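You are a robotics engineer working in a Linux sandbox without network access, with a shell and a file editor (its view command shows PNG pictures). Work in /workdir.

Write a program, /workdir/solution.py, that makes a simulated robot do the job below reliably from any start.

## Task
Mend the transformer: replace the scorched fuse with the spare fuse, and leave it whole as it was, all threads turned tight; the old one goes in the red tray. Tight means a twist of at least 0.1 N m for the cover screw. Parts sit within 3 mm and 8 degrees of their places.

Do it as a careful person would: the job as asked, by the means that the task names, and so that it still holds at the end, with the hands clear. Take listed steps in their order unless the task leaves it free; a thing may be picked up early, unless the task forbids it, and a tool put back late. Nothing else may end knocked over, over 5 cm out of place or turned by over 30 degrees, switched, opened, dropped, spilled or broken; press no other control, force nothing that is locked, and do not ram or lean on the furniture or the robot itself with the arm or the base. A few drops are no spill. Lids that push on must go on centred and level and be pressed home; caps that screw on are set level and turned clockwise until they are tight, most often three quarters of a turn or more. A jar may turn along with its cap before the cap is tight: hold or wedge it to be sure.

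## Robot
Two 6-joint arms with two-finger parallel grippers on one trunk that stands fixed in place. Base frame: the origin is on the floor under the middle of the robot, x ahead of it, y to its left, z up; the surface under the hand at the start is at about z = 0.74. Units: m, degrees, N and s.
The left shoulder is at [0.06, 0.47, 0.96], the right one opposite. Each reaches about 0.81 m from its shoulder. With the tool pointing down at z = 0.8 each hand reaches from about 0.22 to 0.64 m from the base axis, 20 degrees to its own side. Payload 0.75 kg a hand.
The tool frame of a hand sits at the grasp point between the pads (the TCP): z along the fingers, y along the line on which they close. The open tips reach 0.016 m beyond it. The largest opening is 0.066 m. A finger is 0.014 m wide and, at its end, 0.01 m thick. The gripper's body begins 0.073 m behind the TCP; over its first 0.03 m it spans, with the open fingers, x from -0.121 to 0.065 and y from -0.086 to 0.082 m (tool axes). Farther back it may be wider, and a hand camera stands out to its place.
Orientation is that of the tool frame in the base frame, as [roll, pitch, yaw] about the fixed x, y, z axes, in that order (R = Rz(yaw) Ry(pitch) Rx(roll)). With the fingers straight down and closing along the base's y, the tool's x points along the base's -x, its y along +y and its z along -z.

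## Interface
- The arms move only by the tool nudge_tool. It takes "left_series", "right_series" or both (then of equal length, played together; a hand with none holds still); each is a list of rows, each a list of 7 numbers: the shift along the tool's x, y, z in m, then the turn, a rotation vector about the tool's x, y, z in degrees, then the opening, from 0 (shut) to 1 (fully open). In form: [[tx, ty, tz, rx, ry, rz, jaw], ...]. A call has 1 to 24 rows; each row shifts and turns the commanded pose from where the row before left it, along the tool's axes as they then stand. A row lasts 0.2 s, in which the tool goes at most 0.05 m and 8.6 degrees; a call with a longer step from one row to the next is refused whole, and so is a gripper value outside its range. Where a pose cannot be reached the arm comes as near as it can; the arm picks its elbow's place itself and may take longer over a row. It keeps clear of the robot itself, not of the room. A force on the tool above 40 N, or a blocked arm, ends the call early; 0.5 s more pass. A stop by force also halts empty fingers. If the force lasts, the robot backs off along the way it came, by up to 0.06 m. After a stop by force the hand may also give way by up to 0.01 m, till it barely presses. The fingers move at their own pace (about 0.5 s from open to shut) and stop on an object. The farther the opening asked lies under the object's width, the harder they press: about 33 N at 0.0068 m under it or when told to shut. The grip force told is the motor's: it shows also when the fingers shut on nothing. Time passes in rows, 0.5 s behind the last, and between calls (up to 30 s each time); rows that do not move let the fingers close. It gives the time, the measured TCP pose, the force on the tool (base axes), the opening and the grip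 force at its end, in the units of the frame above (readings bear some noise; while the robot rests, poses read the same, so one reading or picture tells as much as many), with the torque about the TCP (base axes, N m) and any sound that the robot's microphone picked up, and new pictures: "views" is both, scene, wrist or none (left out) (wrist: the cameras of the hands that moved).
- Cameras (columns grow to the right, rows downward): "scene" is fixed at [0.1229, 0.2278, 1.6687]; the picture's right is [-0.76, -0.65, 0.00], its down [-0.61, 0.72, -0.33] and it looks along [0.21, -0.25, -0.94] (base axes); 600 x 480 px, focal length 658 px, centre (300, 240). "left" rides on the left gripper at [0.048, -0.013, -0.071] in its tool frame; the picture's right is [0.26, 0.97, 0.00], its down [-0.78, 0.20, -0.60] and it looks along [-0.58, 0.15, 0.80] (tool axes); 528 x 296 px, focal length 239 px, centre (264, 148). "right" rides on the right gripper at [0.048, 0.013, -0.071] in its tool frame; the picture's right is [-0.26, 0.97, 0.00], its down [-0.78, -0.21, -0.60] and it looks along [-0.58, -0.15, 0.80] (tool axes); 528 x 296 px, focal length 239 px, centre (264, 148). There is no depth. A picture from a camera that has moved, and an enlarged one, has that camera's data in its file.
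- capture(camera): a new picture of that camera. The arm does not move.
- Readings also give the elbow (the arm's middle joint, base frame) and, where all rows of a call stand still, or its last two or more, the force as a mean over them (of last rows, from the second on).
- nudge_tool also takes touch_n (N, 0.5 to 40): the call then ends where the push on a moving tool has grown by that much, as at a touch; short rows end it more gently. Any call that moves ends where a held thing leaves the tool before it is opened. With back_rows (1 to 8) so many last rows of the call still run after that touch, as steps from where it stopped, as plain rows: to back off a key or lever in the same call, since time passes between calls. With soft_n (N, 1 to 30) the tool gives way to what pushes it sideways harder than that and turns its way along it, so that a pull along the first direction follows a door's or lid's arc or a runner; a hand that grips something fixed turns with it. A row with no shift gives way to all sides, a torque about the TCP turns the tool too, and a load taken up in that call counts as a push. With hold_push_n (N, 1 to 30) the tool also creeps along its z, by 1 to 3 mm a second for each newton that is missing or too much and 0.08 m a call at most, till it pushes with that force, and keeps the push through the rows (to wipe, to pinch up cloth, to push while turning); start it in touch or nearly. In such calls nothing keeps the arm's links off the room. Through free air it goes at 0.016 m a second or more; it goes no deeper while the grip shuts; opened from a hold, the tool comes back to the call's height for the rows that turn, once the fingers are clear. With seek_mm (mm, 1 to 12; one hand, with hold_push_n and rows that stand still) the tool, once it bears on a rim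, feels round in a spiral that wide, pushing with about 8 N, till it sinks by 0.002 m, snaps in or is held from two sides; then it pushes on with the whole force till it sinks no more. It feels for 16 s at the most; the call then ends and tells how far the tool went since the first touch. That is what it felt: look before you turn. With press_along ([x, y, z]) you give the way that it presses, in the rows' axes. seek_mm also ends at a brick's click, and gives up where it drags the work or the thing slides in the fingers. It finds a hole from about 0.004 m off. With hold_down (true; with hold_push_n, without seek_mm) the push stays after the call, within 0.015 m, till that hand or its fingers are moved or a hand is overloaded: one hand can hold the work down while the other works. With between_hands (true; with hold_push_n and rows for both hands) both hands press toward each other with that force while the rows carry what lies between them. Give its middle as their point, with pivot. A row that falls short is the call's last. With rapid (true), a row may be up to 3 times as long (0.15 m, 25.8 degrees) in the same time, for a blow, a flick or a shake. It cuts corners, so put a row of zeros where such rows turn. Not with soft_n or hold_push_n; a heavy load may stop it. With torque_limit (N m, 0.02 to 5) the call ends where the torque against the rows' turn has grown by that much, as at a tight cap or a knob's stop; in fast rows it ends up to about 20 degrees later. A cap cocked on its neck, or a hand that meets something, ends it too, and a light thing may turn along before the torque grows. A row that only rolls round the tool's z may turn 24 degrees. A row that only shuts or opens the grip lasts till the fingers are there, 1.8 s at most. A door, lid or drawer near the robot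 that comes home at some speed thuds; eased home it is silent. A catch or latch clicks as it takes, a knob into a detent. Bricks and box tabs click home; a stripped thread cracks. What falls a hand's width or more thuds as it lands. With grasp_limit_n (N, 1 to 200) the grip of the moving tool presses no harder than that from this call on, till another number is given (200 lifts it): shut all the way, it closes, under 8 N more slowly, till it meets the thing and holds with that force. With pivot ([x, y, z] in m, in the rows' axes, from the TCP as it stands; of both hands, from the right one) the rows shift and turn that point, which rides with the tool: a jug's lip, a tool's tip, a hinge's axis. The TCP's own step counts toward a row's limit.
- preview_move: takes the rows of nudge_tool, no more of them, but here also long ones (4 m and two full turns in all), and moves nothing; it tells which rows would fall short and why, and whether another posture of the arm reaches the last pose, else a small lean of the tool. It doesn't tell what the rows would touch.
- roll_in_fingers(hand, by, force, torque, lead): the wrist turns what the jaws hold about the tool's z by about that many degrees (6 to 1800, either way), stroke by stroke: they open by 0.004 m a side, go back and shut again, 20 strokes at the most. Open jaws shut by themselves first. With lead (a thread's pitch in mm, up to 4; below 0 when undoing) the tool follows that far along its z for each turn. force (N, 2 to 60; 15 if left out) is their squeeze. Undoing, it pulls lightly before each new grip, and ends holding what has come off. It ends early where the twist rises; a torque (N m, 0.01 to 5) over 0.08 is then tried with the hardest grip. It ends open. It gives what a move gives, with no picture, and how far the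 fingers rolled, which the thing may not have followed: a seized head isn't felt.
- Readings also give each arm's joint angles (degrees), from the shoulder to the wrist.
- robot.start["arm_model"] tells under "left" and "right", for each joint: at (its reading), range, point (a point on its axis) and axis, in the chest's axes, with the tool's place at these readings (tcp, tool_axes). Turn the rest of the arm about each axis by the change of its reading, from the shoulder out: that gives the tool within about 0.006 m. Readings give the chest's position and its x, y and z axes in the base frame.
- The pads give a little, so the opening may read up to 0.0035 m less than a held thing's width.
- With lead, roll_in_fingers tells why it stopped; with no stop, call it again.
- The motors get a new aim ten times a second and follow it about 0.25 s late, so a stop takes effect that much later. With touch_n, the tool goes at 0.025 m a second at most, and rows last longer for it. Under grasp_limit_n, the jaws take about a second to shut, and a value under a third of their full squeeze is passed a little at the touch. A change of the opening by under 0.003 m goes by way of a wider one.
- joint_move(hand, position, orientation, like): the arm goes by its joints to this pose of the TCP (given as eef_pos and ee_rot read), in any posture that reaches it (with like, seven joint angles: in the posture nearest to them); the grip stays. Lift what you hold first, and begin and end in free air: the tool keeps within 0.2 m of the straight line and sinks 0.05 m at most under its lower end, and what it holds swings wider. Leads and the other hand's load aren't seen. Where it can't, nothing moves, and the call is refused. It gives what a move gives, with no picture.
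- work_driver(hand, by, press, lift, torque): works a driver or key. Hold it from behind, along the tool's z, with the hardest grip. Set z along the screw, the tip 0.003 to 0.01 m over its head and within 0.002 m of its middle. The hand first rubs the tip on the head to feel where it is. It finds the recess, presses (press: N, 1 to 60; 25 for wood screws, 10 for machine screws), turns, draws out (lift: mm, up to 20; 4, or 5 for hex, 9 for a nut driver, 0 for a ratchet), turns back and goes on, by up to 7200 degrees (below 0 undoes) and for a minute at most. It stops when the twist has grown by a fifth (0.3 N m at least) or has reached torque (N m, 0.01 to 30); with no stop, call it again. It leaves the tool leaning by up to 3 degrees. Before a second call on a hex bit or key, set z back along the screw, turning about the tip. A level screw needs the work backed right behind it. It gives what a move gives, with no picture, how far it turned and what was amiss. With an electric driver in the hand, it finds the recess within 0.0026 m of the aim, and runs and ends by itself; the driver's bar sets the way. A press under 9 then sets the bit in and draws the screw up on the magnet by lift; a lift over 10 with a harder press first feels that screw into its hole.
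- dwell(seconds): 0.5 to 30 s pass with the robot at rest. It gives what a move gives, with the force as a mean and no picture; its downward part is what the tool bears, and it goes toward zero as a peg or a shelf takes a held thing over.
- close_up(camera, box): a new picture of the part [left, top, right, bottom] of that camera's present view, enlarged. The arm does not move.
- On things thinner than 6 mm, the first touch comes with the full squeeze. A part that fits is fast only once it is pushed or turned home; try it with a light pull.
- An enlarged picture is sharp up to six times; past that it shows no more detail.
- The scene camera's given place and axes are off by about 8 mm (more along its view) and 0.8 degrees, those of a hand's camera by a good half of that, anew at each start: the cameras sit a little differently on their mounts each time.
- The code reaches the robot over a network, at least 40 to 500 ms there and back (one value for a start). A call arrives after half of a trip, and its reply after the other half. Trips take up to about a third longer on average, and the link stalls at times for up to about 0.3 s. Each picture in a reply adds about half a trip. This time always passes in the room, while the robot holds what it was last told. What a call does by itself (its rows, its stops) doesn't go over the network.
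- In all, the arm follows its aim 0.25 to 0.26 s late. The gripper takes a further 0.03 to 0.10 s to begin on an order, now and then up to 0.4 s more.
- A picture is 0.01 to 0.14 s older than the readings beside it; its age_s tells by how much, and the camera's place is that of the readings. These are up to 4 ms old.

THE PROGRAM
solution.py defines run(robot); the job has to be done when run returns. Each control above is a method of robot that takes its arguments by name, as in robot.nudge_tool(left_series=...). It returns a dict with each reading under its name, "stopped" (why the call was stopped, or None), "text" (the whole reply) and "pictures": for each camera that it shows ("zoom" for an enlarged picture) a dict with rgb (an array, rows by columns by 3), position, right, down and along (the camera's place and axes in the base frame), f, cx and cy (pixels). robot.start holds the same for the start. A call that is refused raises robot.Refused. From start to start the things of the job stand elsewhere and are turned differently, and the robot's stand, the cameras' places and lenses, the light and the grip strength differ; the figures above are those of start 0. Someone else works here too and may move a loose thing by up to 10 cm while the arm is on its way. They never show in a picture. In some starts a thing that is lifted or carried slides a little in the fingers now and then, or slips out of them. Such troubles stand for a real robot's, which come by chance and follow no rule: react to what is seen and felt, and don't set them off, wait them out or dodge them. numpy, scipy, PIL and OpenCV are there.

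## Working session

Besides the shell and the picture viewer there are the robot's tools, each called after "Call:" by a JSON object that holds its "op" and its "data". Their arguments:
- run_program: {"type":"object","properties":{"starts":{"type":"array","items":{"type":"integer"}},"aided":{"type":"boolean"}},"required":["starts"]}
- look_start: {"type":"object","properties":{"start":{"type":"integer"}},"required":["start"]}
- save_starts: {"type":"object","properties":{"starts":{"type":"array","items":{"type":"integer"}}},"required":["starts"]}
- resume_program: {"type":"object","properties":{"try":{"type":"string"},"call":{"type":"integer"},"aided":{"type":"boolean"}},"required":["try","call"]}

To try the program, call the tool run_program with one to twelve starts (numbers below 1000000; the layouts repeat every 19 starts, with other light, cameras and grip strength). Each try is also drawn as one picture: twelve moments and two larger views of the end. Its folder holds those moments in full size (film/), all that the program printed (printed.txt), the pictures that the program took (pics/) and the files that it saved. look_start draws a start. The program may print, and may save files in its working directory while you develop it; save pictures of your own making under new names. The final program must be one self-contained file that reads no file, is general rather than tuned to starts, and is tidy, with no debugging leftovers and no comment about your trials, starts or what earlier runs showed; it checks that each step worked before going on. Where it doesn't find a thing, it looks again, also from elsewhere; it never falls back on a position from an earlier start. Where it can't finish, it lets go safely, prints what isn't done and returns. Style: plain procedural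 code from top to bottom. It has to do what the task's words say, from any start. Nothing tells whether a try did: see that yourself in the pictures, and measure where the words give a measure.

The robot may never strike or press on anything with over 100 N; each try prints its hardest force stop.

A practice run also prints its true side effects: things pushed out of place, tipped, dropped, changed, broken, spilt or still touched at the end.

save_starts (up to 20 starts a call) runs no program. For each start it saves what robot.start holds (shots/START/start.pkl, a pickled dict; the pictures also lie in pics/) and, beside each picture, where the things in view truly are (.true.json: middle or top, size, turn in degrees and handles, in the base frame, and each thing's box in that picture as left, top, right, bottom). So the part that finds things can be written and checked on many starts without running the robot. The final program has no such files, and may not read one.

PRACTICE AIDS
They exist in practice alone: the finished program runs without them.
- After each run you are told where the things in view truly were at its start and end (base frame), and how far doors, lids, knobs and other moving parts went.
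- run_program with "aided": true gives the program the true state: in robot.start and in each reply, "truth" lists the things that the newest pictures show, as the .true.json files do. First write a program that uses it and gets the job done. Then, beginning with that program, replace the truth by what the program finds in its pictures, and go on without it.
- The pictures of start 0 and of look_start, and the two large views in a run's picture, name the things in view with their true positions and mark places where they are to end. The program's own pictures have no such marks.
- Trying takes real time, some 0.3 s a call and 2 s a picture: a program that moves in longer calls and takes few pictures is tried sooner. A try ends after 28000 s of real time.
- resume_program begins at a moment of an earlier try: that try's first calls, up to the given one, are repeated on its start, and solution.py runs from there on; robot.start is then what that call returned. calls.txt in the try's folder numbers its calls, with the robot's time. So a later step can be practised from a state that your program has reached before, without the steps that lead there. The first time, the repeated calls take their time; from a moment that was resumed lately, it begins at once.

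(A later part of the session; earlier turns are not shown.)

View /workdir/tmp/v.png

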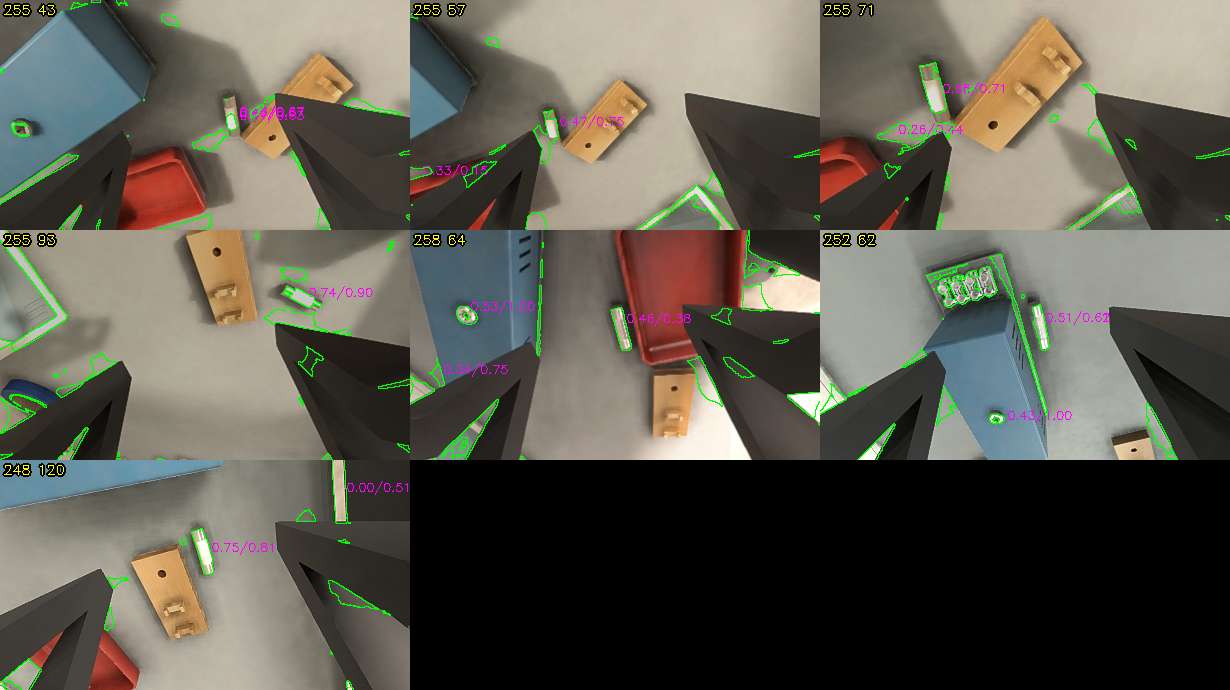

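```bash
cd /workdir; ls src; wc -l src/*; cat src/80_fuse*
```

```text
10_geom.py
20_models.py
30_vision.py
40_detect.py
50_arm.py
60_plan.py
65_look.py
70_screw.py
75_cover.py
77_stray.py
80_fuse.py
90_run.py
    86 src/10_geom.py
    67 src/20_models.py
   225 src/30_vision.py
   107 src/40_detect.py
   233 src/50_arm.py
   291 src/60_plan.py
   179 src/65_look.py
   174 src/70_screw.py
   274 src/75_cover.py
   238 src/77_stray.py
   363 src/80_fuse.py
   111 src/90_run.py
  2348 total
# ---------------------------------------------------------------- the fuses

HOLDER = placed(BASE, inv(SEAT))  # the base, seen from the fuse's place in it
PITCHES = (0, 10, 20, 30)


def seat_grip(hand):
    """The tool's pose at the clips, in the base's frame."""
    return max((SEAT @ turn(z=flip) @ fuse_grip() for flip in (0, 180)),
               key=lambda G: ease(hand, S["place"]["base"] @ G, ["base", "scorched", "spare"]))


def find_base(hand):
    """Fix the pose of the open base; it shows which end of the transformer is which."""
    grip = best_grip(hand, "base", COVER_GRIP)
    travel(hand, within_reach(hand, S["place"]["base"] @ shift(z=0.06) @ grip @ shift(x=0.04)), OPEN)
    view = hand_view(hand)
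    X, share = max((locate(view, BASE, S["place"]["base"] @ turn(z=flip), 0.02, tilt=2) for flip in (0, 180)),
                   key=lambda f: f[1])
    if share < 0.45:
        survey(["base"])
        approach(hand, "base", seat_grip(hand))
    else:
        remember("base", X)
    travel(hand, S["place"]["base"] @ shift(z=0.05) @ seat_grip(hand), OPEN)
    pinpoint(hand, "base", BASE, 0.008, square_up=True)
    pinpoint(hand, "base", BASE, 0.003)
    say("base", S["place"]["base"][:3, 3], heading(S["place"]["base"]), tr("base"))  #D


def close_on_fuse(hand, name, model, grip, opening):
    """Come down on the fuse, checking by eye where it lies between the fingers, and shut them."""
    travel(hand, shift(z=0.035) @ S["place"][name] @ grip, opening)
    X = pinpoint(hand, name, model, 0.02)
    settle(hand, shift(z=0.013) @ X @ grip, 1.5 * MM)
    X = pinpoint(hand, name, model, 0.004)
    move(hand, shift(z=2 * MM) @ X @ grip, step=0.012)
    for _ in range(4):
        X = pinpoint(hand, name, model, 0.002, close_view(hand, X[:3, 3], 0.06))
        miss = (inv(X @ grip) @ tool(hand))[:3, 3]
        say("at fuse", miss * 1e3, st(hand))  #D
        if abs(miss[0]) < 1.5 * MM and abs(miss[1]) < 2.5 * MM and miss[2] > -1.5 * MM:
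            break
        if "robot's body" in S["now"]["text"]:
            S["trunk"] += [6 * MM, 0]
            raise Failed(f"the trunk keeps the hand from the {name} fuse")
        if miss[2] < -7 * MM and push(hand) > 12:
            S["blocked"] = not S["blocked"]
            raise Failed(f"something beside the {name} fuse is in the fingers' way")
        sink(hand, X @ grip, tries=1)
    play(hand, [(STILL, 0.22), (STILL, SHUT)])
    say("shut", st(hand))  #D
    if not (7 * MM < width(hand) < 11.5 * MM or by_its_ends(hand)):
        raise Failed(f"the fingers missed the {name} fuse")
    S["ground"][hand] = X[2, 3] - {"table": 5.3, "rest": 24, "clips": 32}[S["where"][name]] * MM
    take_load(hand, name, X @ turn(z=0 if grip[0, 0] > 0 else 180))
    say("gripped", name, tr(name))  #D


def fuse_in_hand(hand, margin=0.0):
    """The fuse's pose in the tool's frame; a new one is taken if it matches the view better by the margin."""
    check_grip(hand)
    name, held = S["load"][hand]
    guess = tool(hand) @ held
    view = close_view(hand, guess[:3, 3], 0.06)
    kept = fit([view], PLAIN_FUSE, guess, [0.2 * MM] * 3 + [0.1, 0.5, 0.5], (2,))[1]
    spread = [3 * MM, 0.4 * MM, 3 * MM, 0.1, 5, 1]
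    fits = [fit([view], PLAIN_FUSE, guess @ shift(x * MM, 0, z * MM), spread, (5, 3, 2, 2))
            for x in range(-12, 13, 4) for z in (0, -3)]
    X, share = max(fits, key=lambda f: f[1] - 10 * norm(f[0][:3, 3] - guess[:3, 3]))
    say("fuse in hand", name, kept, share, off(guess, X), (inv(tool(hand)) @ X)[:3, 3] * 1e3); note(model=PLAIN_FUSE, X=X)  #D
    if share >= max(0.75, kept + margin):
        S["load"][hand] = (name, inv(tool(hand)) @ X)
    return S["load"][hand][1]


def pull_fuse(hand, name):
    """Draw a fuse out of the clips, a little at a time, since the light base comes up with it at first."""
    find_base(hand)
    S["place"][name] = S["place"]["base"] @ SEAT
    model = (FUSE if name == "spare" else DARK_FUSE) + HOLDER
    close_on_fuse(hand, name, model, inv(SEAT) @ seat_grip(hand) @ shift(z=-MM), AJAR)
    start = tool(hand)
    for _ in range(6):
        rise_by(hand, 0.007)
        say("pull", st(hand))  #D
        if heard("pop"):
            break
    else:
        X, share = locate(hand_view(hand), BASE, S["place"]["base"], 0.012)
        if share < 0.47 or X[2, 3] > S["place"]["base"][2, 3] + 8 * MM:
            move(hand, start, step=0.005, touch_n=20)
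            set_jaws(hand, AJAR)
            raise Failed(f"the base comes up with the {name} fuse")
    rise_by(hand, 0.035)
    check_grip(hand)


def find_rest(hand, grip):
    approach(hand, "rest", grip)
    travel(hand, past_trunk(shift(z=0.05) @ S["place"]["rest"] @ grip, S["place"]["rest"][:3, 3]))
    pinpoint(hand, "rest", REST, 0.012, square_up=True)


def draw_out_rest():
    """If the spare lies too near the trunk for a hand, slide its rest a little away under the shut fingertips."""
    hand = min(HANDS, key=lambda h: stretch(h, S["place"]["rest"] @ DOWN))

    def lacking():
        return shortfall(hand, "rest", [(S["place"]["rest"] @ fuse_grip(), AJAR)], ["rest", "spare"])

    for _ in range(3):
        if lacking() < 5 * MM:
            return
        touches = [shift(38 * MM, 0, TIPS - 12 * MM) @ turn(z=yaw) @ DOWN for yaw in range(0, 360, 30)]
        touch = max(touches, key=lambda G: ease(hand, S["place"]["rest"] @ G, ["rest", "spare"]))
        find_rest(hand, touch)
        distance = lacking()
        settle(hand, shift(z=0.022) @ S["place"]["rest"] @ touch, 2 * MM, opening=0.05)
        move(hand, shift(z=0.004) @ S["place"]["rest"] @ touch, step=0.01)
        play(hand, [(STILL, 0.05)] * 6, hold_push_n=4)
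        remember("rest", drag(hand, "rest", distance, 4) @ S["place"]["rest"])
        rise_by(hand, 0.05)
        find_rest(hand, touch)
        say("rest", tr("spare", "rest"))  #D


def hemmed_in(name):
    """Whether a fuse has strayed to where there is little room at its sides, and more at its ends."""
    X = S["place"][name]
    sides, ends = (room(at(X, np.outer([1, -1], d) * MM), [name]) for d in ([0, 20, 0], [30, 0, 0]))
    say("hemmed", sides, ends, norm(X[:2, 3] - S["laid"]))  #D
    return norm(X[:2, 3] - S["laid"]) > 0.03 and sides < min(0.02, ends)


def free_fuse(hand, name, model, pitch):
    """Take a fuse by its ends and lay it on free table."""
    spot = relay_place(hand, hand, pitch, name)[1]
    S["place"][name] = S["place"][name] @ turn(z=90)
    close_on_fuse(hand, name, placed(model, turn(z=-90)), best_grip(hand, name, fuse_grip() @ shift(-4 * MM)), 0.78)
    rise_by(hand, 0.04)
    lay_fuse(hand, spot @ turn(z=90))
    S["place"][name] = spot


def pick_fuse(hand, name, pitch):
    """Lift a fuse off its rest or off the table."""
    if S["where"][name] == "rest":
        model = REST
        find_rest(hand, best_grip(hand, "rest", fuse_grip(pitch), ["spare"]))
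    else:
        model = PLAIN_FUSE if name == "spare" else BROWN_FUSE
        approach(hand, name, best_grip(hand, name, fuse_grip(pitch)))
        if hemmed_in(name) != S["blocked"]:  # a grip that was blocked gives way to the other
            free_fuse(hand, name, model, pitch)
            approach(hand, name, best_grip(hand, name, fuse_grip(pitch)))
    close_on_fuse(hand, name, model, best_grip(hand, name, fuse_grip(pitch), ["rest"]), AJAR)
    rise_by(hand, 0.04)
    fuse_in_hand(hand)


def take_fuse(hand, name, pitch=0):
    """Pick up a fuse from where it is thought to be. After two misses there, it is looked for elsewhere."""
    try:
        if S["where"][name] == "clips":
            pull_fuse(hand, name)
        else:
            pick_fuse(hand, name, pitch)
    except Failed:
        S["misses"] += hand not in S["load"]
        if S["misses"] == 2:
            regroup()
            home, S["misses"] = S["home"][name], 0
            loose = S["where"][name] == home and recognise(name, overview(*OVERVIEWS[0]))
            S["where"][name] = "table" if loose else home
            remember("rest", S["place"]["rest"])
        raise
    S["misses"], S["blocked"] = 0, False


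def lay_fuse(hand, X):
    """Lay the held fuse on the table at the pose X."""
    name, held = S["load"][hand]
    X = max((X @ turn(z=flip) for flip in (0, 180)), key=lambda Y: ease(hand, Y @ inv(held), [name]))
    X[2, 3] = S["ground"][hand] + 5.3 * MM
    travel(hand, shift(z=0.04) @ X @ inv(held), ignore=[name])
    check_grip(hand)
    settle(hand, shift(z=0.018) @ X @ inv(held), 2 * MM)
    move(hand, shift(z=0.004) @ X @ inv(held), step=0.01)
    play(hand, [(STILL, SHUT)] * 5, hold_push_n=2, press_along=list(tool(hand)[2, :3] * -1))
    say("laid", off(X, tool(hand) @ held), st(hand))  #D
    play(hand, [(STILL, opening + 0.41 * by_its_ends(hand)) for opening in (0.2, NARROW, AJAR)])
    S["place"][name], S["where"][name], S["home"][name] = X, "table", "table"
    S["laid"], S["blocked"] = X[:2, 3], False
    del S["load"][hand]
    rise_by(hand, 0.05)
    hand_view(hand); say("lies", tr(name))  #D


def drop_in_tray(hand):
    """Let the old fuse go low inside the tray; False if this hand cannot get there."""
    held = S["load"][hand][1]
    if release_pose(hand, held)[0] < 0:
        return False
    look_at_tray(hand)
    score, T = release_pose(hand, held)
    say("release", score, lean(T))  #D
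    if score < 0:
        return False
    travel(hand, within_reach(hand, shift(z=0.035) @ T, 0.592), ignore=["scorched"])
    move(hand, T, step=0.012)
    say("over tray", off(T, tool(hand)), st(hand))  #D
    check_grip(hand)
    set_jaws(hand, NARROW, 3)
    S["place"]["scorched"], S["where"]["scorched"] = level(T[:2, 3], TABLE + 5.3 * MM, 0), "table"
    del S["load"][hand]
    rise_by(hand, 0.05, SHUT)
    return True


def bin_old_fuse(hand):
    """Take the old fuse to the tray, by way of the table and the other hand if it must be."""
    if S["where"]["scorched"] != "tray" and not fallen_in_tray():
        if S["where"]["scorched"] == "table":
            hand, pitch = fetcher("scorched")
            take_fuse(hand, "scorched", pitch)
        else:
            take_fuse(hand, "scorched")
        if not drop_in_tray(hand):
            other = HANDS[hand == "left"]
            _, spot, pitch = max(((*relay_place(hand, other, p, "scorched"), p) for p in (0, 10, 20)),
                                 key=lambda option: option[0] - 4e-4 * option[2])
            lay_fuse(hand, spot)
            hand = other
            take_fuse(hand, "scorched", pitch)
            if not drop_in_tray(hand):
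                raise Failed("the tray is out of reach")
        if not tray_filled(look_at_tray(hand)) and not tray_filled_from_above():
            raise Failed("the scorched fuse is not in the tray")
    S["where"]["scorched"] = "tray"
    S["place"].pop("scorched", None)


def tray_filled_from_above():
    """Look into the tray from other sides, since its near wall hides a strip of its floor."""
    return any(recognise("tray", [view]) and tray_filled(view) for view in overview(*OVERVIEWS[0]))


def fallen_in_tray():
    """Whether the old fuse, last known to be let go or lost near the tray, is in it."""
    if S["where"]["scorched"] != "table":
        return False
    return norm(S["place"]["scorched"][:2, 3] - S["place"]["tray"][:2, 3]) < 0.09 and tray_filled_from_above()


def ease_at_fuse(hand, name, pitch):
    grip = best_grip(hand, name, fuse_grip(pitch), ["rest"])
    return ease(hand, S["place"][name] @ grip, [name, "rest"])


def fetcher(name):
    """The hand and the pitch with which a fuse is easiest to pick up."""
    return max(((hand, pitch) for hand in HANDS for pitch in PITCHES),
               key=lambda way: ease_at_fuse(way[0], name, way[1]) - 6e-4 * way[1])


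def bring_spare(hand):
    """If the hand cannot take the spare upright where it lies, move it to where it can."""
    if S["where"]["spare"] == "rest":
        draw_out_rest()
    if ease_at_fuse(hand, "spare", 0) > 0.005:
        return
    options = []
    for carrier in HANDS:
        for pitch in PITCHES:
            if ease_at_fuse(carrier, "spare", pitch) > 0:
                score, spot = relay_place(hand, carrier, pitch, "spare")
                options.append((min(score, ease_at_fuse(carrier, "spare", pitch)) - 6e-4 * pitch, carrier, pitch, spot))
    score, carrier, pitch, spot = max(options, key=lambda option: option[0], default=(-1, None, None, None))
    say("relay", score, carrier, pitch, spot if spot is None else spot[:2, 3])  #D
    if score < -0.03:
        raise Failed("the spare fuse is out of reach")
    take_fuse(carrier, "spare", pitch)
    lay_fuse(carrier, spot)


def press_in(hand):
    """Set one end of the fuse in its clip, slide it up to the stop, level it and press; True if it snaps."""
    grip = seat_grip(hand) @ shift(z=11.5 * MM) @ DOWN
    travel(hand, S["place"]["base"] @ grip @ shift(z=0.045) @ inv(S["load"][hand][1]), ignore=["spare"])
    held = fuse_in_hand(hand, 0.15)
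    if abs(held[0, 3]) > 3.8 * MM:
        raise Failed("the spare fuse is not held by its middle")
    side = 1 if held[0, 3] > 0 else -1

    def aim(along, height):
        return S["place"]["base"] @ grip @ shift(along * side * MM, 0, height * MM) @ turn(y=-8 * side) @ inv(held)

    def along():
        say("fuse at", off(S["place"]["base"] @ grip, tool(hand) @ held), side, st(hand))  #D
        return (inv(S["place"]["base"] @ grip) @ tool(hand) @ held)[0, 3] * side

    pinpoint(hand, "base", BASE, 0.012)
    settle(hand, aim(3, 30), 2 * MM)
    pinpoint(hand, "base", BASE, 0.004)
    move(hand, aim(3, 16), step=0.008)
    pinpoint(hand, "base", BASE, 0.002)
    sink(hand, aim(3, 11))
    along()  #D
    creep(hand, aim(3, 4), step=1.5 * MM)
    snapped = heard("snap")
    for _ in range(4):
        if along() > -1.2 * MM and not snapped:
            creep(hand, aim(-2.2, 3), step=1.5 * MM)
            snapped = heard("snap")
    levelling = [(held @ turn(y=2 * min(k, 4) * side) @ inv(held), SHUT) for k in range(1, 10)]
    for path, force in ((levelling, 8), ([(STILL, SHUT)] * 8, 20), ([(STILL, SHUT)] * 8, 1)):
        play(hand, path, hold_push_n=force)
        snapped = snapped or heard("snap")
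        along(); hand_view(hand); say("press", force, tr("spare", "base"))  #D
    return snapped


def insert_spare(hand):
    if S["where"]["spare"] != "clips":
        bring_spare(hand)
        find_base(hand)
    zero, S["snapped"] = S["zero"][hand].copy(), False
    take_fuse(hand, "spare")
    S["zero"][hand] = zero
    for _ in range(3):
        if press_in(hand):
            break
        rise_by(hand, 0.02)
    else:
        raise Failed("the spare fuse did not snap in")
    set_jaws(hand, NARROW)
    S["where"]["spare"] = S["home"]["spare"] = "clips"
    del S["load"][hand]
    rise_by(hand, 0.04)
    S["snapped"] = not heard("pop")


def spare_seated(hand):
    """Whether the spare has snapped into the clips and is seen to lie there."""
    if not S["snapped"]:
        return False
    find_base(hand)
    seat = S["place"]["spare"] = S["place"]["base"] @ SEAT
    view = close_view(hand, seat[:3, 3], 0.06)
    X, share = fit([view], PLAIN_FUSE + placed(HOLDER, STILL, outlined=False), seat, [1 * MM] * 3 + [0.1, 5, 5])
    say("seated", share, off(seat, X), tr("spare", "base")); note(model=FUSE, X=X)  #D
    return share > 0.3 and norm(X[:3, 3] - seat[:3, 3]) < 4 * MM


def fit_spare(hand):
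    if not spare_seated(hand):
        insert_spare(hand)
        if not spare_seated(hand):
            raise Failed("the spare fuse does not lie in its clips")
    del S["place"]["spare"]
```

```bash
cd /workdir; cat src/40_detect*; diff -r tmp/src_080 src | head -150
```

```text
# ---------------------------------------------------------------- finding things by colour and shape

# z: height of the model's origin; area: what shows in its colour from above (m^2); period: of its symmetry (degrees)
THINGS = {"cover": dict(model=COVER, colour="blue", z=TABLE + 60 * MM, area=0.0071, period=180),
          "tray": dict(model=TRAY, colour="red", z=TABLE + 24 * MM, area=0.0088, period=180),
          "rest": dict(model=REST, colour="wood", z=TABLE + 24 * MM, area=0.0032, period=360),
          "stand": dict(model=STAND, colour="wood", z=TABLE + 66 * MM, area=0.0064, period=90),
          "base": dict(model=BASE, colour="dark", z=TABLE + 60 * MM, area=0.005, period=360),
          "spare": dict(model=FUSE, colour="light fleck", z=TABLE + 5.3 * MM, area=0.00025, period=180),
          "scorched": dict(model=BROWN_FUSE, colour="brown fleck", z=TABLE + 5.3 * MM, area=0.0004, period=180)}


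def around(image, steps):
    """The median of each pixel's surroundings, to so many steps a unit."""
    return cv2.medianBlur((steps * image).clip(0, 255).astype(np.uint8), 51) / steps


def colour_mask(view, name):
    c = view["colour"]
    total = c.sum(2) + 0.15
    r, g, b = (c[..., i] / total for i in range(3))
    if name == "dark":
        return (total < 1.9) & (b - r < 0.04)
    if name == "light fleck":  # on a brightly lit table it stands out only from the shadow close round it
        shadow = cv2.morphologyEx(total, cv2.MORPH_OPEN, cv2.getStructuringElement(cv2.MORPH_ELLIPSE, (25, 25)))
        return (total > np.clip(1.2 * shadow, around(total, 25), 1.25 * around(total, 25))) & (abs(r - b) < 0.06)
    if name == "brown fleck":
        return (total < 1.2 * around(total, 25)) & (r - b + 0.32 > around(r - b + 0.32, 400) + 0.03)
    if name == "blue":
        return b - r > 0.075
    if name == "red":
        return (r - g > 0.14) & (g - b < 0.09)
    return (r - b > 0.085) & (r - g < 0.16) & (g - b > 0.035)


def on_table(point):
    return 0.1 < point[0] < 0.75 and abs(point[1]) < 0.7


def shape_mask(view, X, parts):
    mask = np.zeros_like(view["hidden"])
    for part in parts:
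        fill_hull(mask, project(view, at(X, part["points"])))
    return mask


def colour_match(view, X, model, mask, fill):
    """How well the colour fills the thing's outline and stops there, from 0 to 1."""
    shape = shape_mask(view, X, model[:1])
    free = (view["hidden"] == 0) & (shape_mask(view, X, model[1:]) == 0)
    inside = (shape > 0) & free
    ring = (cv2.dilate(shape, np.ones((13, 13), np.uint8)) > cv2.dilate(shape, np.ones((7, 7), np.uint8))) & free
    if inside.sum() < 30 or ring.sum() < 30:
        return 0.0
    return min(1.0, mask[inside].mean() / fill) * max(0.0, 1 - 2 * mask[ring].mean())


def plainness(view, X):
    """How much of the ground round a lying fuse is of one shade, from 0 to 1."""
    ring = [[(19 + d) * np.cos(a), (7 + d) * np.sin(a), -5] for a in np.radians(range(0, 360, 10)) for d in (10, 14, 18)]
    uv = project(view, at(X, np.array(ring) * MM))
    light = np.log(sample(view["traits"], uv)[in_sight(view, uv), 1] + 0.05)
    return (abs(light - np.median(light)) < 0.15).mean() if len(light) > 20 else 0.0


def likeness(view, name, guess, mask):
    """Fit the thing from the guess; returns how well it then matches the view, and its pose."""
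    model = THINGS[name]["model"]
    X, share = fit([view], model, guess, [0.02, 0.02, 0.008, 2, 2, 15], (6, 4, 3, 2))
    if name == "rest":  # the white fuse tells one end from the other
        X = max((X, X @ shift(x=2 * model[0]["points"][:, 0].mean()) @ turn(z=180)),
                key=lambda Y: sample(view["colour"], project(view, at(Y, FUSE[0]["points"] / 2)))[:, 2].mean())
        X, share = fit([view], model, X, [0.005, 0.005, 0.005, 2, 2, 5], (3, 2))
    seen = len(contours(view, X, model)[0]) / max(1, len(contours(view, X, model, everywhere=True)[0]))
    if name in FUSES:  # unlike a stripe, it has ends
        beyond = project(view, at(X, [[x * MM, 0, 0] for x in (-32, -29, -26, 26, 29, 32)]))
        beyond = beyond[in_sight(view, beyond)]
        share *= 1 - sample(mask.astype(np.float32), beyond).mean() if len(beyond) else 0.0
    if name == "spare":  # round and shiny, it is light on one side only
        return np.sqrt(share * seen) * colour_match(view, X, model, mask, 0.6) * (1 + plainness(view, X)) / 2, X
    if name == "base":  # of many colours, it is known by its edges alone
        return share * np.sqrt(seen), X
    return share * np.sqrt(seen) * colour_match(view, X, model, mask, 1.0), X


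def sightings(view, name):
    """Every place where the view may show the thing, as (score, pose)."""
    thing = THINGS[name]
    model, mask = thing["model"], colour_mask(view, thing["colour"])
    middle, length = model[0]["points"].mean(0), np.ptp(model[0]["points"][:, 0])
    count, _, stats, centres = cv2.connectedComponentsWithStats(
        cv2.morphologyEx(mask.astype(np.uint8), cv2.MORPH_OPEN, np.ones((3, 3), np.uint8)))
    found = []
    for i in range(1, count):
        spot = ground(view, centres[i], thing["z"] + middle[2])
        C = at(inv(view["camera"]), spot)
        size = stats[i, cv2.CC_STAT_AREA] * (C[2] / view["f"]) ** 2 / thing["area"]
        if on_table(spot) and 0.2 < size < 3.5:
            turns = [range(0, thing["period"], 12)]
            if name in S["place"] and norm(spot[:2] - S["place"][name][:2, 3]) < 0.06:
                turns.append([heading(S["place"][name])])
            guesses = [search(view, model, shift(*spot - middle), 0.03, yaws)[0] for yaws in turns]
            guesses = [X @ shift(x=slide * length) for X in guesses for slide in (0, -0.15, 0.15)]
            found.append(max((likeness(view, name, X, mask) for X in guesses), key=lambda sighting: sighting[0]))
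    return found


diff -r tmp/src_080/75_cover.py src/75_cover.py
10a11,15
> def by_its_ends(hand):
>     """Whether the opening is a fuse's length."""
>     return 33 * MM < width(hand) < 40 * MM
> 
> 
12,13c17,19
<     least, most = (48, 58) if S["load"][hand][0] == "cover" else (7, 13)
<     return least * MM < width(hand) < most * MM
---
>     if S["load"][hand][0] == "cover":
>         return 48 * MM < width(hand) < 58 * MM
>     return 7 * MM < width(hand) < 13 * MM or by_its_ends(hand)
diff -r tmp/src_080/80_fuse.py src/80_fuse.py
46a47,49
>         if miss[2] < -7 * MM and push(hand) > 12:
>             S["blocked"] = not S["blocked"]
>             raise Failed(f"something beside the {name} fuse is in the fingers' way")
50c53
<     if not 7 * MM < width(hand) < 11.5 * MM:
---
>     if not (7 * MM < width(hand) < 11.5 * MM or by_its_ends(hand)):
124a128,145
> def hemmed_in(name):
>     """Whether a fuse has strayed to where there is little room at its sides, and more at its ends."""
>     X = S["place"][name]
>     sides, ends = (room(at(X, np.outer([1, -1], d) * MM), [name]) for d in ([0, 20, 0], [30, 0, 0]))
>     say("hemmed", sides, ends, norm(X[:2, 3] - S["laid"]))  #D
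>     return norm(X[:2, 3] - S["laid"]) > 0.03 and sides < min(0.02, ends)
> 
> 
> def free_fuse(hand, name, model, pitch):
>     """Take a fuse by its ends and lay it on free table."""
>     spot = relay_place(hand, hand, pitch, name)[1]
>     S["place"][name] = S["place"][name] @ turn(z=90)
>     close_on_fuse(hand, name, placed(model, turn(z=-90)), best_grip(hand, name, fuse_grip() @ shift(-4 * MM)), 0.78)
>     rise_by(hand, 0.04)
>     lay_fuse(hand, spot @ turn(z=90))
>     S["place"][name] = spot
> 
> 
132a154,156
>         if hemmed_in(name) != S["blocked"]:  # a grip that was blocked gives way to the other
>             free_fuse(hand, name, model, pitch)
>             approach(hand, name, best_grip(hand, name, fuse_grip(pitch)))
154c178
<     S["misses"] = 0
---
>     S["misses"], S["blocked"] = 0, False
168c192
<     play(hand, [(STILL, 0.2), (STILL, NARROW), (STILL, AJAR)])
---
>     play(hand, [(STILL, opening + 0.41 * by_its_ends(hand)) for opening in (0.2, NARROW, AJAR)])
169a194
>     S["laid"], S["blocked"] = X[:2, 3], False
diff -r tmp/src_080/90_run.py src/90_run.py
14c14
<     S["at work"], S["screw in doubt"] = set(HANDS), False
---
>     S["at work"], S["screw in doubt"], S["blocked"], S["laid"] = set(HANDS), False, False, np.zeros(2)
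```

```bash
cd /workdir; cat src/65_look.py; cat src/50_arm.py
```

```text
# ---------------------------------------------------------------- keeping track of the things

def scene_view():
    picture = S["robot"].capture(camera="scene")["pictures"]["scene"]
    axes = Rotation.from_matrix(np.c_[picture["right"], picture["down"], picture["along"]]).as_matrix()
    return make_view(picture, frame(axes, picture["position"]))


def remember(name, X):
    """Note a thing's place; the base goes with a seated cover, and the spare with its rest.
    If the base turns out to face the other way, so does the cover that came off it."""
    if name == "base" and abs(wrap(heading(X) - heading(S["place"]["base"]))) > 90:
        S["place"]["cover"] = S["place"]["cover"] @ turn(z=180)
    S["place"][name] = X
    if name == "cover" and S["where"]["cover"] == "base":
        S["place"]["base"] = X
    if name == "rest" and S["where"]["spare"] == "rest":
        S["place"]["spare"] = X
    return X


def recognise(name, views, trust=0.0):
    """Note where the views show the thing; False if they do not. trust: how much less of a match
    will do at the place where it was last seen."""
    seen = [sighting for view in views for sighting in sightings(view, name)]
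    if trust:
        seen = [(score + trust * (norm(X[:2, 3] - S["place"][name][:2, 3]) < 0.03), X) for score, X in seen]
    if name in FUSES:
        seen = [(score, X) for score, X in seen if room(X[None, :3, 3], [*FUSES, "rest"]) > 0]
    score, X = max(seen, key=lambda s: s[0], default=(0.0, None))
    say("recognise", name, sorted((round(s[0], 2) for s in seen), reverse=True)[:6], X if X is None else X[:3, 3])  #D
    if score < 0.5:
        return False
    note(model=THINGS[name]["model"], X=X)  #D
    middle = np.mean([Y[:3, 3] for s, Y in seen if s > 0.7 * score and norm(Y[:2, 3] - X[:2, 3]) < 0.06], 0)
    yaw, period = heading(X), THINGS[name]["period"]
    if name in S["place"]:
        yaw += period * round((heading(S["place"][name]) - yaw) / period)
    remember(name, level(middle[:2], middle[2], yaw))
    return True


OVERVIEWS = ((0.3, 1.08, 22, (0.32, 0.12)), (0.36, 1.02, 30, (0.42, 0.2)))


def overview(x, z, pitch, ys):
    """Views of the whole table from the fixed camera and from every free hand."""
    clear_hands()
    views = [scene_view()]
    for hand in [hand for hand in HANDS if hand not in S["load"]]:
        shots = []
        for y in ys:
            pose = shift(x, y if hand == "left" else -y, z) @ turn(y=pitch) @ turn(z=180) @ DOWN
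            travel(hand, within_reach(hand, pose), OPEN)
            shots.append((S["robot"].capture(camera=hand)["pictures"][hand], tool(hand)))
        if hand not in S["mount"]:
            pictures = [S["robot"].start["pictures"][hand]] + [picture for picture, _ in shots]
            mount, share = max((calibrate(some, hand, width(hand)) for some in (pictures, pictures[1:2], pictures[2:])),
                               key=lambda f: round(f[1], 1))
            say("mount", hand, share, off(nominal_mount(hand), mount))  #D
            if share < 0.7:
                raise Failed(f"the {hand} camera does not show the fingertips clearly")
            S["mount"][hand] = mount
        views += [make_view(picture, T @ S["mount"][hand], T, width(hand)) for picture, T in shots]
        stand_by(hand)
    return views


def survey(names):
    """Look the table over until all these things are found."""
    for sweep in OVERVIEWS:
        views = overview(*sweep)
        names = [name for name in names if not recognise(name, views)]
        if not names:
            return
    raise Failed("cannot find the " + " or the ".join(names))


def approach(hand, name, grip):
    """Bring the open hand over the thing, following it if it has been moved."""
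    for height, back, trust in ((0.1, 0.04, 0.0), (0.14, 0.07, 0.15), (0.08, 0.01, 0.25), (0.12, 0.09, 0.3)):
        before = S["place"][name]
        pose = past_trunk(shift(z=height) @ before @ grip @ shift(x=back), before[:3, 3])
        travel(hand, within_reach(hand, pose), OPEN)
        if not recognise(name, [hand_view(hand)], trust):
            survey([name])
        elif norm(S["place"][name][:2, 3] - before[:2, 3]) < 0.05:
            return
    raise Failed(f"cannot get a good look at the {name}")


def pinpoint(hand, name, model, radius, view=None, square_up=False, heave=4 * MM):
    """Fix the pose of a thing from close by. With square_up it also serves as a level for the wrist."""
    X, share = locate(view or hand_view(hand), model, S["place"][name], radius, 3.0 if square_up else 0.5, heave)
    if share < (0.47 if radius > 0.006 else 0.3):
        raise Failed(f"the {name} is not where it was")
    return remember(name, straighten(hand, X) if square_up else level(X[:2, 3], X[2, 3], heading(X)))


def look_at_tray(hand):
    """Find the tray from close by, following it if it has been moved; returns the view."""
    for trust in (0.15, 0.25, 0.3, 0.3):
        before = S["place"]["tray"][:3, 3]
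        travel(hand, viewpoint(hand, before), ignore=FUSES)
        view = hand_view(hand)
        if not recognise("tray", [view], trust):
            survey(["tray"])
        elif norm(S["place"]["tray"][:2, 3] - before[:2]) < 0.05:
            return view
    raise Failed("cannot get a good look at the tray")


def tray_filled(view):
    """Whether a patch of the tray's floor as large as a good part of a fuse is not red."""
    floor = np.array([[x, y, -19] for x in range(-48, 49, 2) for y in range(-33, 34, 2)]) * MM
    uv = project(view, at(S["place"]["tray"], floor))
    colour = sample(view["colour"], uv[in_sight(view, uv)])
    redness = colour[:, 0] / colour[:, 1].clip(0.02)
    say("tray filled", 4 * (redness < 0.62 * np.median(redness)).sum(), tr("scorched", "tray"))  #D
    return 4 * (redness < 0.62 * np.median(redness)).sum() > 50


def head_edges(view, X, model):
    points, normals = silhouette(view, inv(view["camera"]) @ X, model[0], 3.0)
    seen = in_sight(view, project(view, at(X, points)))
    return points[seen], normals[seen], np.tile([1, 0], (seen.sum(), 1))


def find_head(hand, cover, rise, loose):
    """An enlarged view of the screw's head, its pose there, and how far it lies from the cover's middle
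    if taken to stand this high. A loose screw, out of its thread, may lean."""
    view = close_view(hand, at(cover, [0, 0, rise]), 0.036)
    grid = np.arange(-9, 10, 3) * MM
    spread = [3 * MM, 3 * MM, 4 * MM, *[12 if loose else 0.1] * 2, 0.1]
    fits = [fit([view], HEAD, cover @ shift(x, y, rise), spread, (5, 3, 2, 2), head_edges)
            for x in grid for y in grid if np.hypot(x, y) < 10 * MM]
    X, share = max(fits, key=lambda f: f[1])
    note(model=HEAD, X=X, guess=cover @ shift(z=rise), loose=loose, share=share)  #D
    if share < 0.4:
        raise ScrewUnseen("the cover screw is not to be seen")
    head = ground(view, project(view, at(X, [0, 0, 3 * MM])), cover[2, 3] + rise + 3 * MM)
    return view, X, at(inv(cover), head)[:2]


def cross_angle(view, X):
    """The angle of the cross in the screw's head against the cover, from 0 to 90 degrees."""
    angles = np.radians(np.arange(0, 360, 3))
    star = np.array([[[r * np.cos(a), r * np.sin(a), 4 * MM] for a in angles] for r in np.arange(1.2, 2.9, 0.4) * MM])
    best = (-9.0, 0)
    for x in np.linspace(-0.6, 0.6, 5) * MM:
        for y in np.linspace(-0.6, 0.6, 5) * MM:
            light = np.log(sample(view["traits"], project(view, at(X, star + [x, y, 0])))[..., 1] + 0.05).mean(0)
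            depth = np.minimum(np.roll(light, 11), np.roll(light, -11)) - light
            arms = sum(np.roll(depth, k) for k in (-2, -1, 0, 1, 2)).reshape(4, 30).mean(0)
            best = max(best, (arms.max(), 3 * arms.argmax()))
    return best[1]


def inspect_screw(hand, rise):
    """Look at the screw from along the cover. Returns how high its head stands if it is upright,
    and how far it leans out if it stands as high as expected."""
    grip = best_grip(hand, "cover", COVER_GRIP, ["base"])
    travel(hand, within_reach(hand, S["place"]["cover"] @ shift(z=0.045) @ grip @ shift(x=0.045), 0.588), OPEN)
    cover = pinpoint(hand, "cover", COVER, 0.012, square_up=True)
    view, _, offset = find_head(hand, cover, rise + 0.8 * MM, rise > 4 * MM)
    ray = np.r_[offset, rise + 3.8 * MM] - at(inv(cover), view["camera"][:3, 3])
    height = rise - ray[2] * (offset @ ray[:2]) / (ray[:2] @ ray[:2])
    say("inspect", height * 1e3, offset * 1e3, tr("screw", "cover"))  #D
    return height, offset


def screw_astray(hand, rise):
    """Whether the loose screw has tipped over or left its hole."""
    try:
        return norm(inspect_screw(hand, rise)[1]) > 3 * MM
    except ScrewUnseen:
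        return True


# ---------------------------------------------------------------- the arms

JOINTS = [0, 1, 3, 4, 5, 6]
SLACK = np.radians([0.22, 1.65, 0.5, 0.15, 0.3, 0.22])  # how far friction lets each joint's aim reverse unanswered
OPEN, AJAR, NARROW, SHUT = 1.0, 0.4, 0.3, 0.0
STILL = np.eye(4)
TIPS = 16 * MM  # from the TCP to the fingertips


def reading(hand, name):
    return S["now"][f"{hand}_{name}"]


def read_pose(hand):
    axes = Rotation.from_euler("xyz", reading(hand, "ee_rot"), degrees=True).as_matrix()
    return frame(axes, reading(hand, "eef_pos"))


def tool(hand):
    """The tool's pose, corrected for what is known of the joints' zero errors."""
    return advanced(read_pose(hand), jacobian(hand) @ S["zero"][hand])


def width(hand):
    return reading(hand, "gripper_width")


def push(hand):
    """The upward force on the tool."""
    return reading(hand, "force")[2]


def heard(word):
    return any(word in line for line in S["sounds"])


def shoulder(hand):
    return np.array(S["model"][hand]["point"][1]) + S["now"]["chest position"]


def bearing(hand, point):
    """The direction from the shoulder to a point (degrees)."""
    d = point[:2] - shoulder(hand)[:2]
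    return np.degrees(np.arctan2(d[1], d[0]))


def wrist_roll(hand, T):
    """The last joint's angle at this pose of the tool."""
    return wrap(180 + bearing(hand, T[:3, 3]) - heading(T))


def stretch(hand, T):
    """How far the wrist is from the shoulder; the arm is straight at 0.61 m."""
    return norm(at(T, [0, 0, -0.2]) - shoulder(hand))


def within_reach(hand, T, limit=0.575):
    """The pose, leaned outward about the TCP as far as it takes to reach it."""
    a = np.radians(bearing(hand, T[:3, 3]))
    for angle in range(0, 46):
        leaned = frame(turn(angle * np.sin(a), -angle * np.cos(a))[:3, :3] @ T[:3, :3], T[:3, 3])
        if stretch(hand, leaned) <= limit:
            break
    return leaned


def jacobian(hand):
    model, T, points, axes = S["model"][hand], np.eye(4), [], []
    for j in JOINTS:
        point, axis = np.array(model["point"][j]), unit(np.array(model["axis"][j]))
        points.append(at(T, point))
        axes.append(T[:3, :3] @ axis)
        T = T @ shift(*point) @ turn(*axis * (reading(hand, "joint angles")[j] - model["at"][j])) @ shift(*-point)
    return np.r_[np.cross(axes, at(T, model["tcp"]) - np.array(points)).T, np.transpose(axes)]


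def gap(A, B):
    """From pose A to pose B, in the base frame's axes."""
    return np.r_[B[:3, 3] - A[:3, 3], rotvec(B[:3, :3] @ A[:3, :3].T)]


def advanced(T, d):
    return frame(rot(d[3:]) @ T[:3, :3], T[:3, 3] + d[:3])


def between(A, B, step=0.04, degrees=8.0):
    """Poses from A (left out) to B, no farther apart than a row may go."""
    d = gap(A, B)
    n = max(1, int(np.ceil(max(norm(d[:3]) / step, np.degrees(norm(d[3:])) / degrees))))
    return [advanced(A, d * k / n) for k in range(1, n + 1)]


def play(hand, path, **options):
    """Run through (pose, opening) pairs, the poses being relative to the hand's present aim.
    Returns why the arm stopped early, or None."""
    T, rows = np.eye(4), []
    for B, opening in path:
        x = untwist(inv(T) @ B)
        row = np.r_[x[:3].round(4), np.degrees(x[3:]).round(1)]
        T = T @ twist(np.r_[row[:3], np.radians(row[3:])])
        rows.append([*map(float, row), round(float(opening), 3)])
    S["sounds"] = []
    for i in range(0, len(rows), 24):
        S["now"] = S["robot"].nudge_tool(**{hand + "_series": rows[i:i + 24]}, **options)
        S["jaw"][hand] = rows[i:i + 24][-1][6]
        S["sounds"] += [line for line in S["now"]["text"].split("\n") if "heard" in line]
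        shorts(hand)  #D
        if S["now"]["stopped"]:
            say("STOPPED", S["now"]["stopped"])  #D
            break
    return S["now"]["stopped"]


def set_jaws(hand, opening, rows=2, **options):
    return play(hand, [(STILL, opening)] * rows, **options)


def move(hand, goal, opening=None, via=(), step=0.04, rest=1, take_up=1.0, **options):
    """Take the hand from where it is measured to be to the goal, making up for the joints' friction."""
    opening = S["jaw"][hand] if opening is None else opening
    start, J = read_pose(hand), jacobian(hand)
    stations = [start] + [advanced(T, -J @ S["zero"][hand]) for T in (*via, goal)]
    last = stations[-2]
    wanted = np.linalg.solve(J, gap(last, stations[-1]))
    extra = (np.sign(wanted) * SLACK / 2 - S["slack"][hand]) * np.clip(abs(wanted) / np.radians(0.1), 0, 1) * take_up
    stations[-1] = advanced(stations[-1], J @ extra)
    if not via and abs(extra[1]) > SLACK[1] / 3:
        stations.insert(1, advanced(start, J @ extra))
    poses = [T for A, B in zip(stations, stations[1:]) for T in between(A, B, step)]
    stopped = play(hand, [(inv(start) @ T, opening) for T in poses + poses[-1:] * rest], **options)
    done = np.linalg.solve(J, gap(last, read_pose(hand)))
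    note(move=np.degrees([S["slack"][hand], wanted, extra, done]), hand=hand, stretch=stretch(hand, start), F=reading(hand, "force"))  #D
    slack = np.clip(S["slack"][hand] + wanted + extra - done, -SLACK / 2, SLACK / 2)
    S["slack"][hand] = np.where(abs(done) > np.radians(0.3), np.sign(done) * SLACK / 2, slack)
    return stopped


def creep(hand, goal, opening=None, step=3 * MM, **options):
    """A short move that leaves out the two joints that scatter most; the tool leans a little instead."""
    J, joints, axes = jacobian(hand), [1, 3, 4, 5], [0, 1, 2, 5]
    turns = np.linalg.solve(J[np.ix_(axes, joints)], gap(tool(hand), goal)[axes])
    leaning = advanced(tool(hand), J[:, joints] @ turns)
    return move(hand, leaning if lean(inv(goal) @ leaning) < 1.5 else goal, opening, step=step, **options)


def settle(hand, goal, within=1 * MM, tries=3, opening=None):
    """Close in on the goal in free air; the height counts half."""
    for _ in range(tries):
        d = gap(tool(hand), goal)
        if norm(d[:3] * [1, 1, 0.5]) < within and norm(d[3:]) < np.radians(0.8):
            break
        move(hand, goal, opening, take_up=1.0 if norm(d[:3]) > 5 * MM else 0.7)


def sink(hand, goal, within=1 * MM, tries=4):
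    """Close in on the goal without ever going up, so that the shoulder stays ready to press down."""
    for _ in range(tries):
        d = gap(tool(hand), goal)
        if norm(d[:2]) < within and d[2] > -1.5 * MM:
            break
        creep(hand, shift(z=min(0.0, -0.4 * MM - d[2])) @ goal, step=1.5 * MM)


def bear_down(hand, rows, **options):
    """Creep straight down until the leaning hand, or what it holds, bears."""
    play(hand, [(STILL, S["jaw"][hand])] * rows, hold_push_n=2, press_along=list(-tool(hand)[2, :3]), **options)


def drag(hand, name, distance, press):
    """Draw the thing that the fingers bear on away from the trunk; returns the shift made. The soft arm trails
    under the load, so its aim runs ahead and is taken back in the end."""
    start, aimed = tool(hand), 0.0

    def slide(length):
        T = tool(hand)
        play(hand, [(inv(T) @ B, S["jaw"][hand]) for B in between(T, shift(length) @ T, 2.5 * MM)], hold_push_n=press)
        return length

    for _ in range(5):
        left = distance - gap(start, tool(hand))[0]
        if left > 3 * MM:
            aimed += slide(min(left, 0.015))
            say("drawn", gap(start, tool(hand)) * K, st(hand))  #D
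    made = gap(start, tool(hand))[:2]
    slide(0.7 * (made[0] - aimed))
    S["drawn"][name] = S["drawn"].get(name, 0.0) + made[0]
    return shift(*made)


def hand_view(hand, picture=None):
    picture = picture or S["robot"].capture(camera=hand)["pictures"][hand]
    return make_view(picture, tool(hand) @ S["mount"][hand], tool(hand), width(hand))


def close_view(hand, point, size):
    """An enlarged picture about a point, at least size (m) high."""
    C = at(inv(tool(hand) @ S["mount"][hand]), point)
    lens = S["lens"][hand]
    full = np.array([lens["cx"], lens["cy"]])
    half = full * np.clip(size / 2 * lens["f"] / C[2] / full[1], 1 / 6, 1)
    middle = np.clip(pixels(lens, C), half, 2 * full - half)
    box = [int(round(b)) for b in (*(middle - half), *(middle + half))]
    return hand_view(hand, S["robot"].close_up(camera=hand, box=box)["pictures"]["zoom"])


def straighten(hand, X):
    """X is the seen pose of a thing that stands level: put its lean down to the wrist's zero errors."""
    before, axes = tool(hand), jacobian(hand)[3:5, 3:5]
    error = np.cross(X[:3, 2], [0, 0, 1])[:2]
    S["zero"][hand][3:5] += np.linalg.solve(axes.T @ axes + 0.01 * np.eye(2), axes.T @ error)
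    S["skew"][hand] = jacobian(hand) @ S["zero"][hand]
    X = tool(hand) @ inv(before) @ X
    return level(X[:2, 3], X[2, 3], heading(X))


def locate(view, model, guess, radius, tilt=1.0, heave=4 * MM):
    """Search round the guess, then fit; a weak fit is tried again from places nearby.
    Returns the pose and the share of its edges found."""
    def best(starts):
        spread = [max(radius, 4 * MM)] * 2 + [heave, tilt, tilt, 4]
        return max((fit([view], model, X, spread) for X in starts), key=lambda f: f[1])

    X, share = best([search(view, model, guess, radius, (-4, 0, 4))[0], guess])
    if share < 0.8:
        near = level(X[:2, 3], guess[2, 3], heading(guess))
        Y, better = best([near @ shift(x * MM, 0, z * heave) for x in (-5, 0, 5) for z in (-1.2, 0, 1.2)])
        if better > share + 0.05:
            say("better", share, better, off(X, Y))  #D
            X, share = Y, better
    say("locate", share, off(guess, X)); note(model=model, X=X)  #D
    return X, share
```

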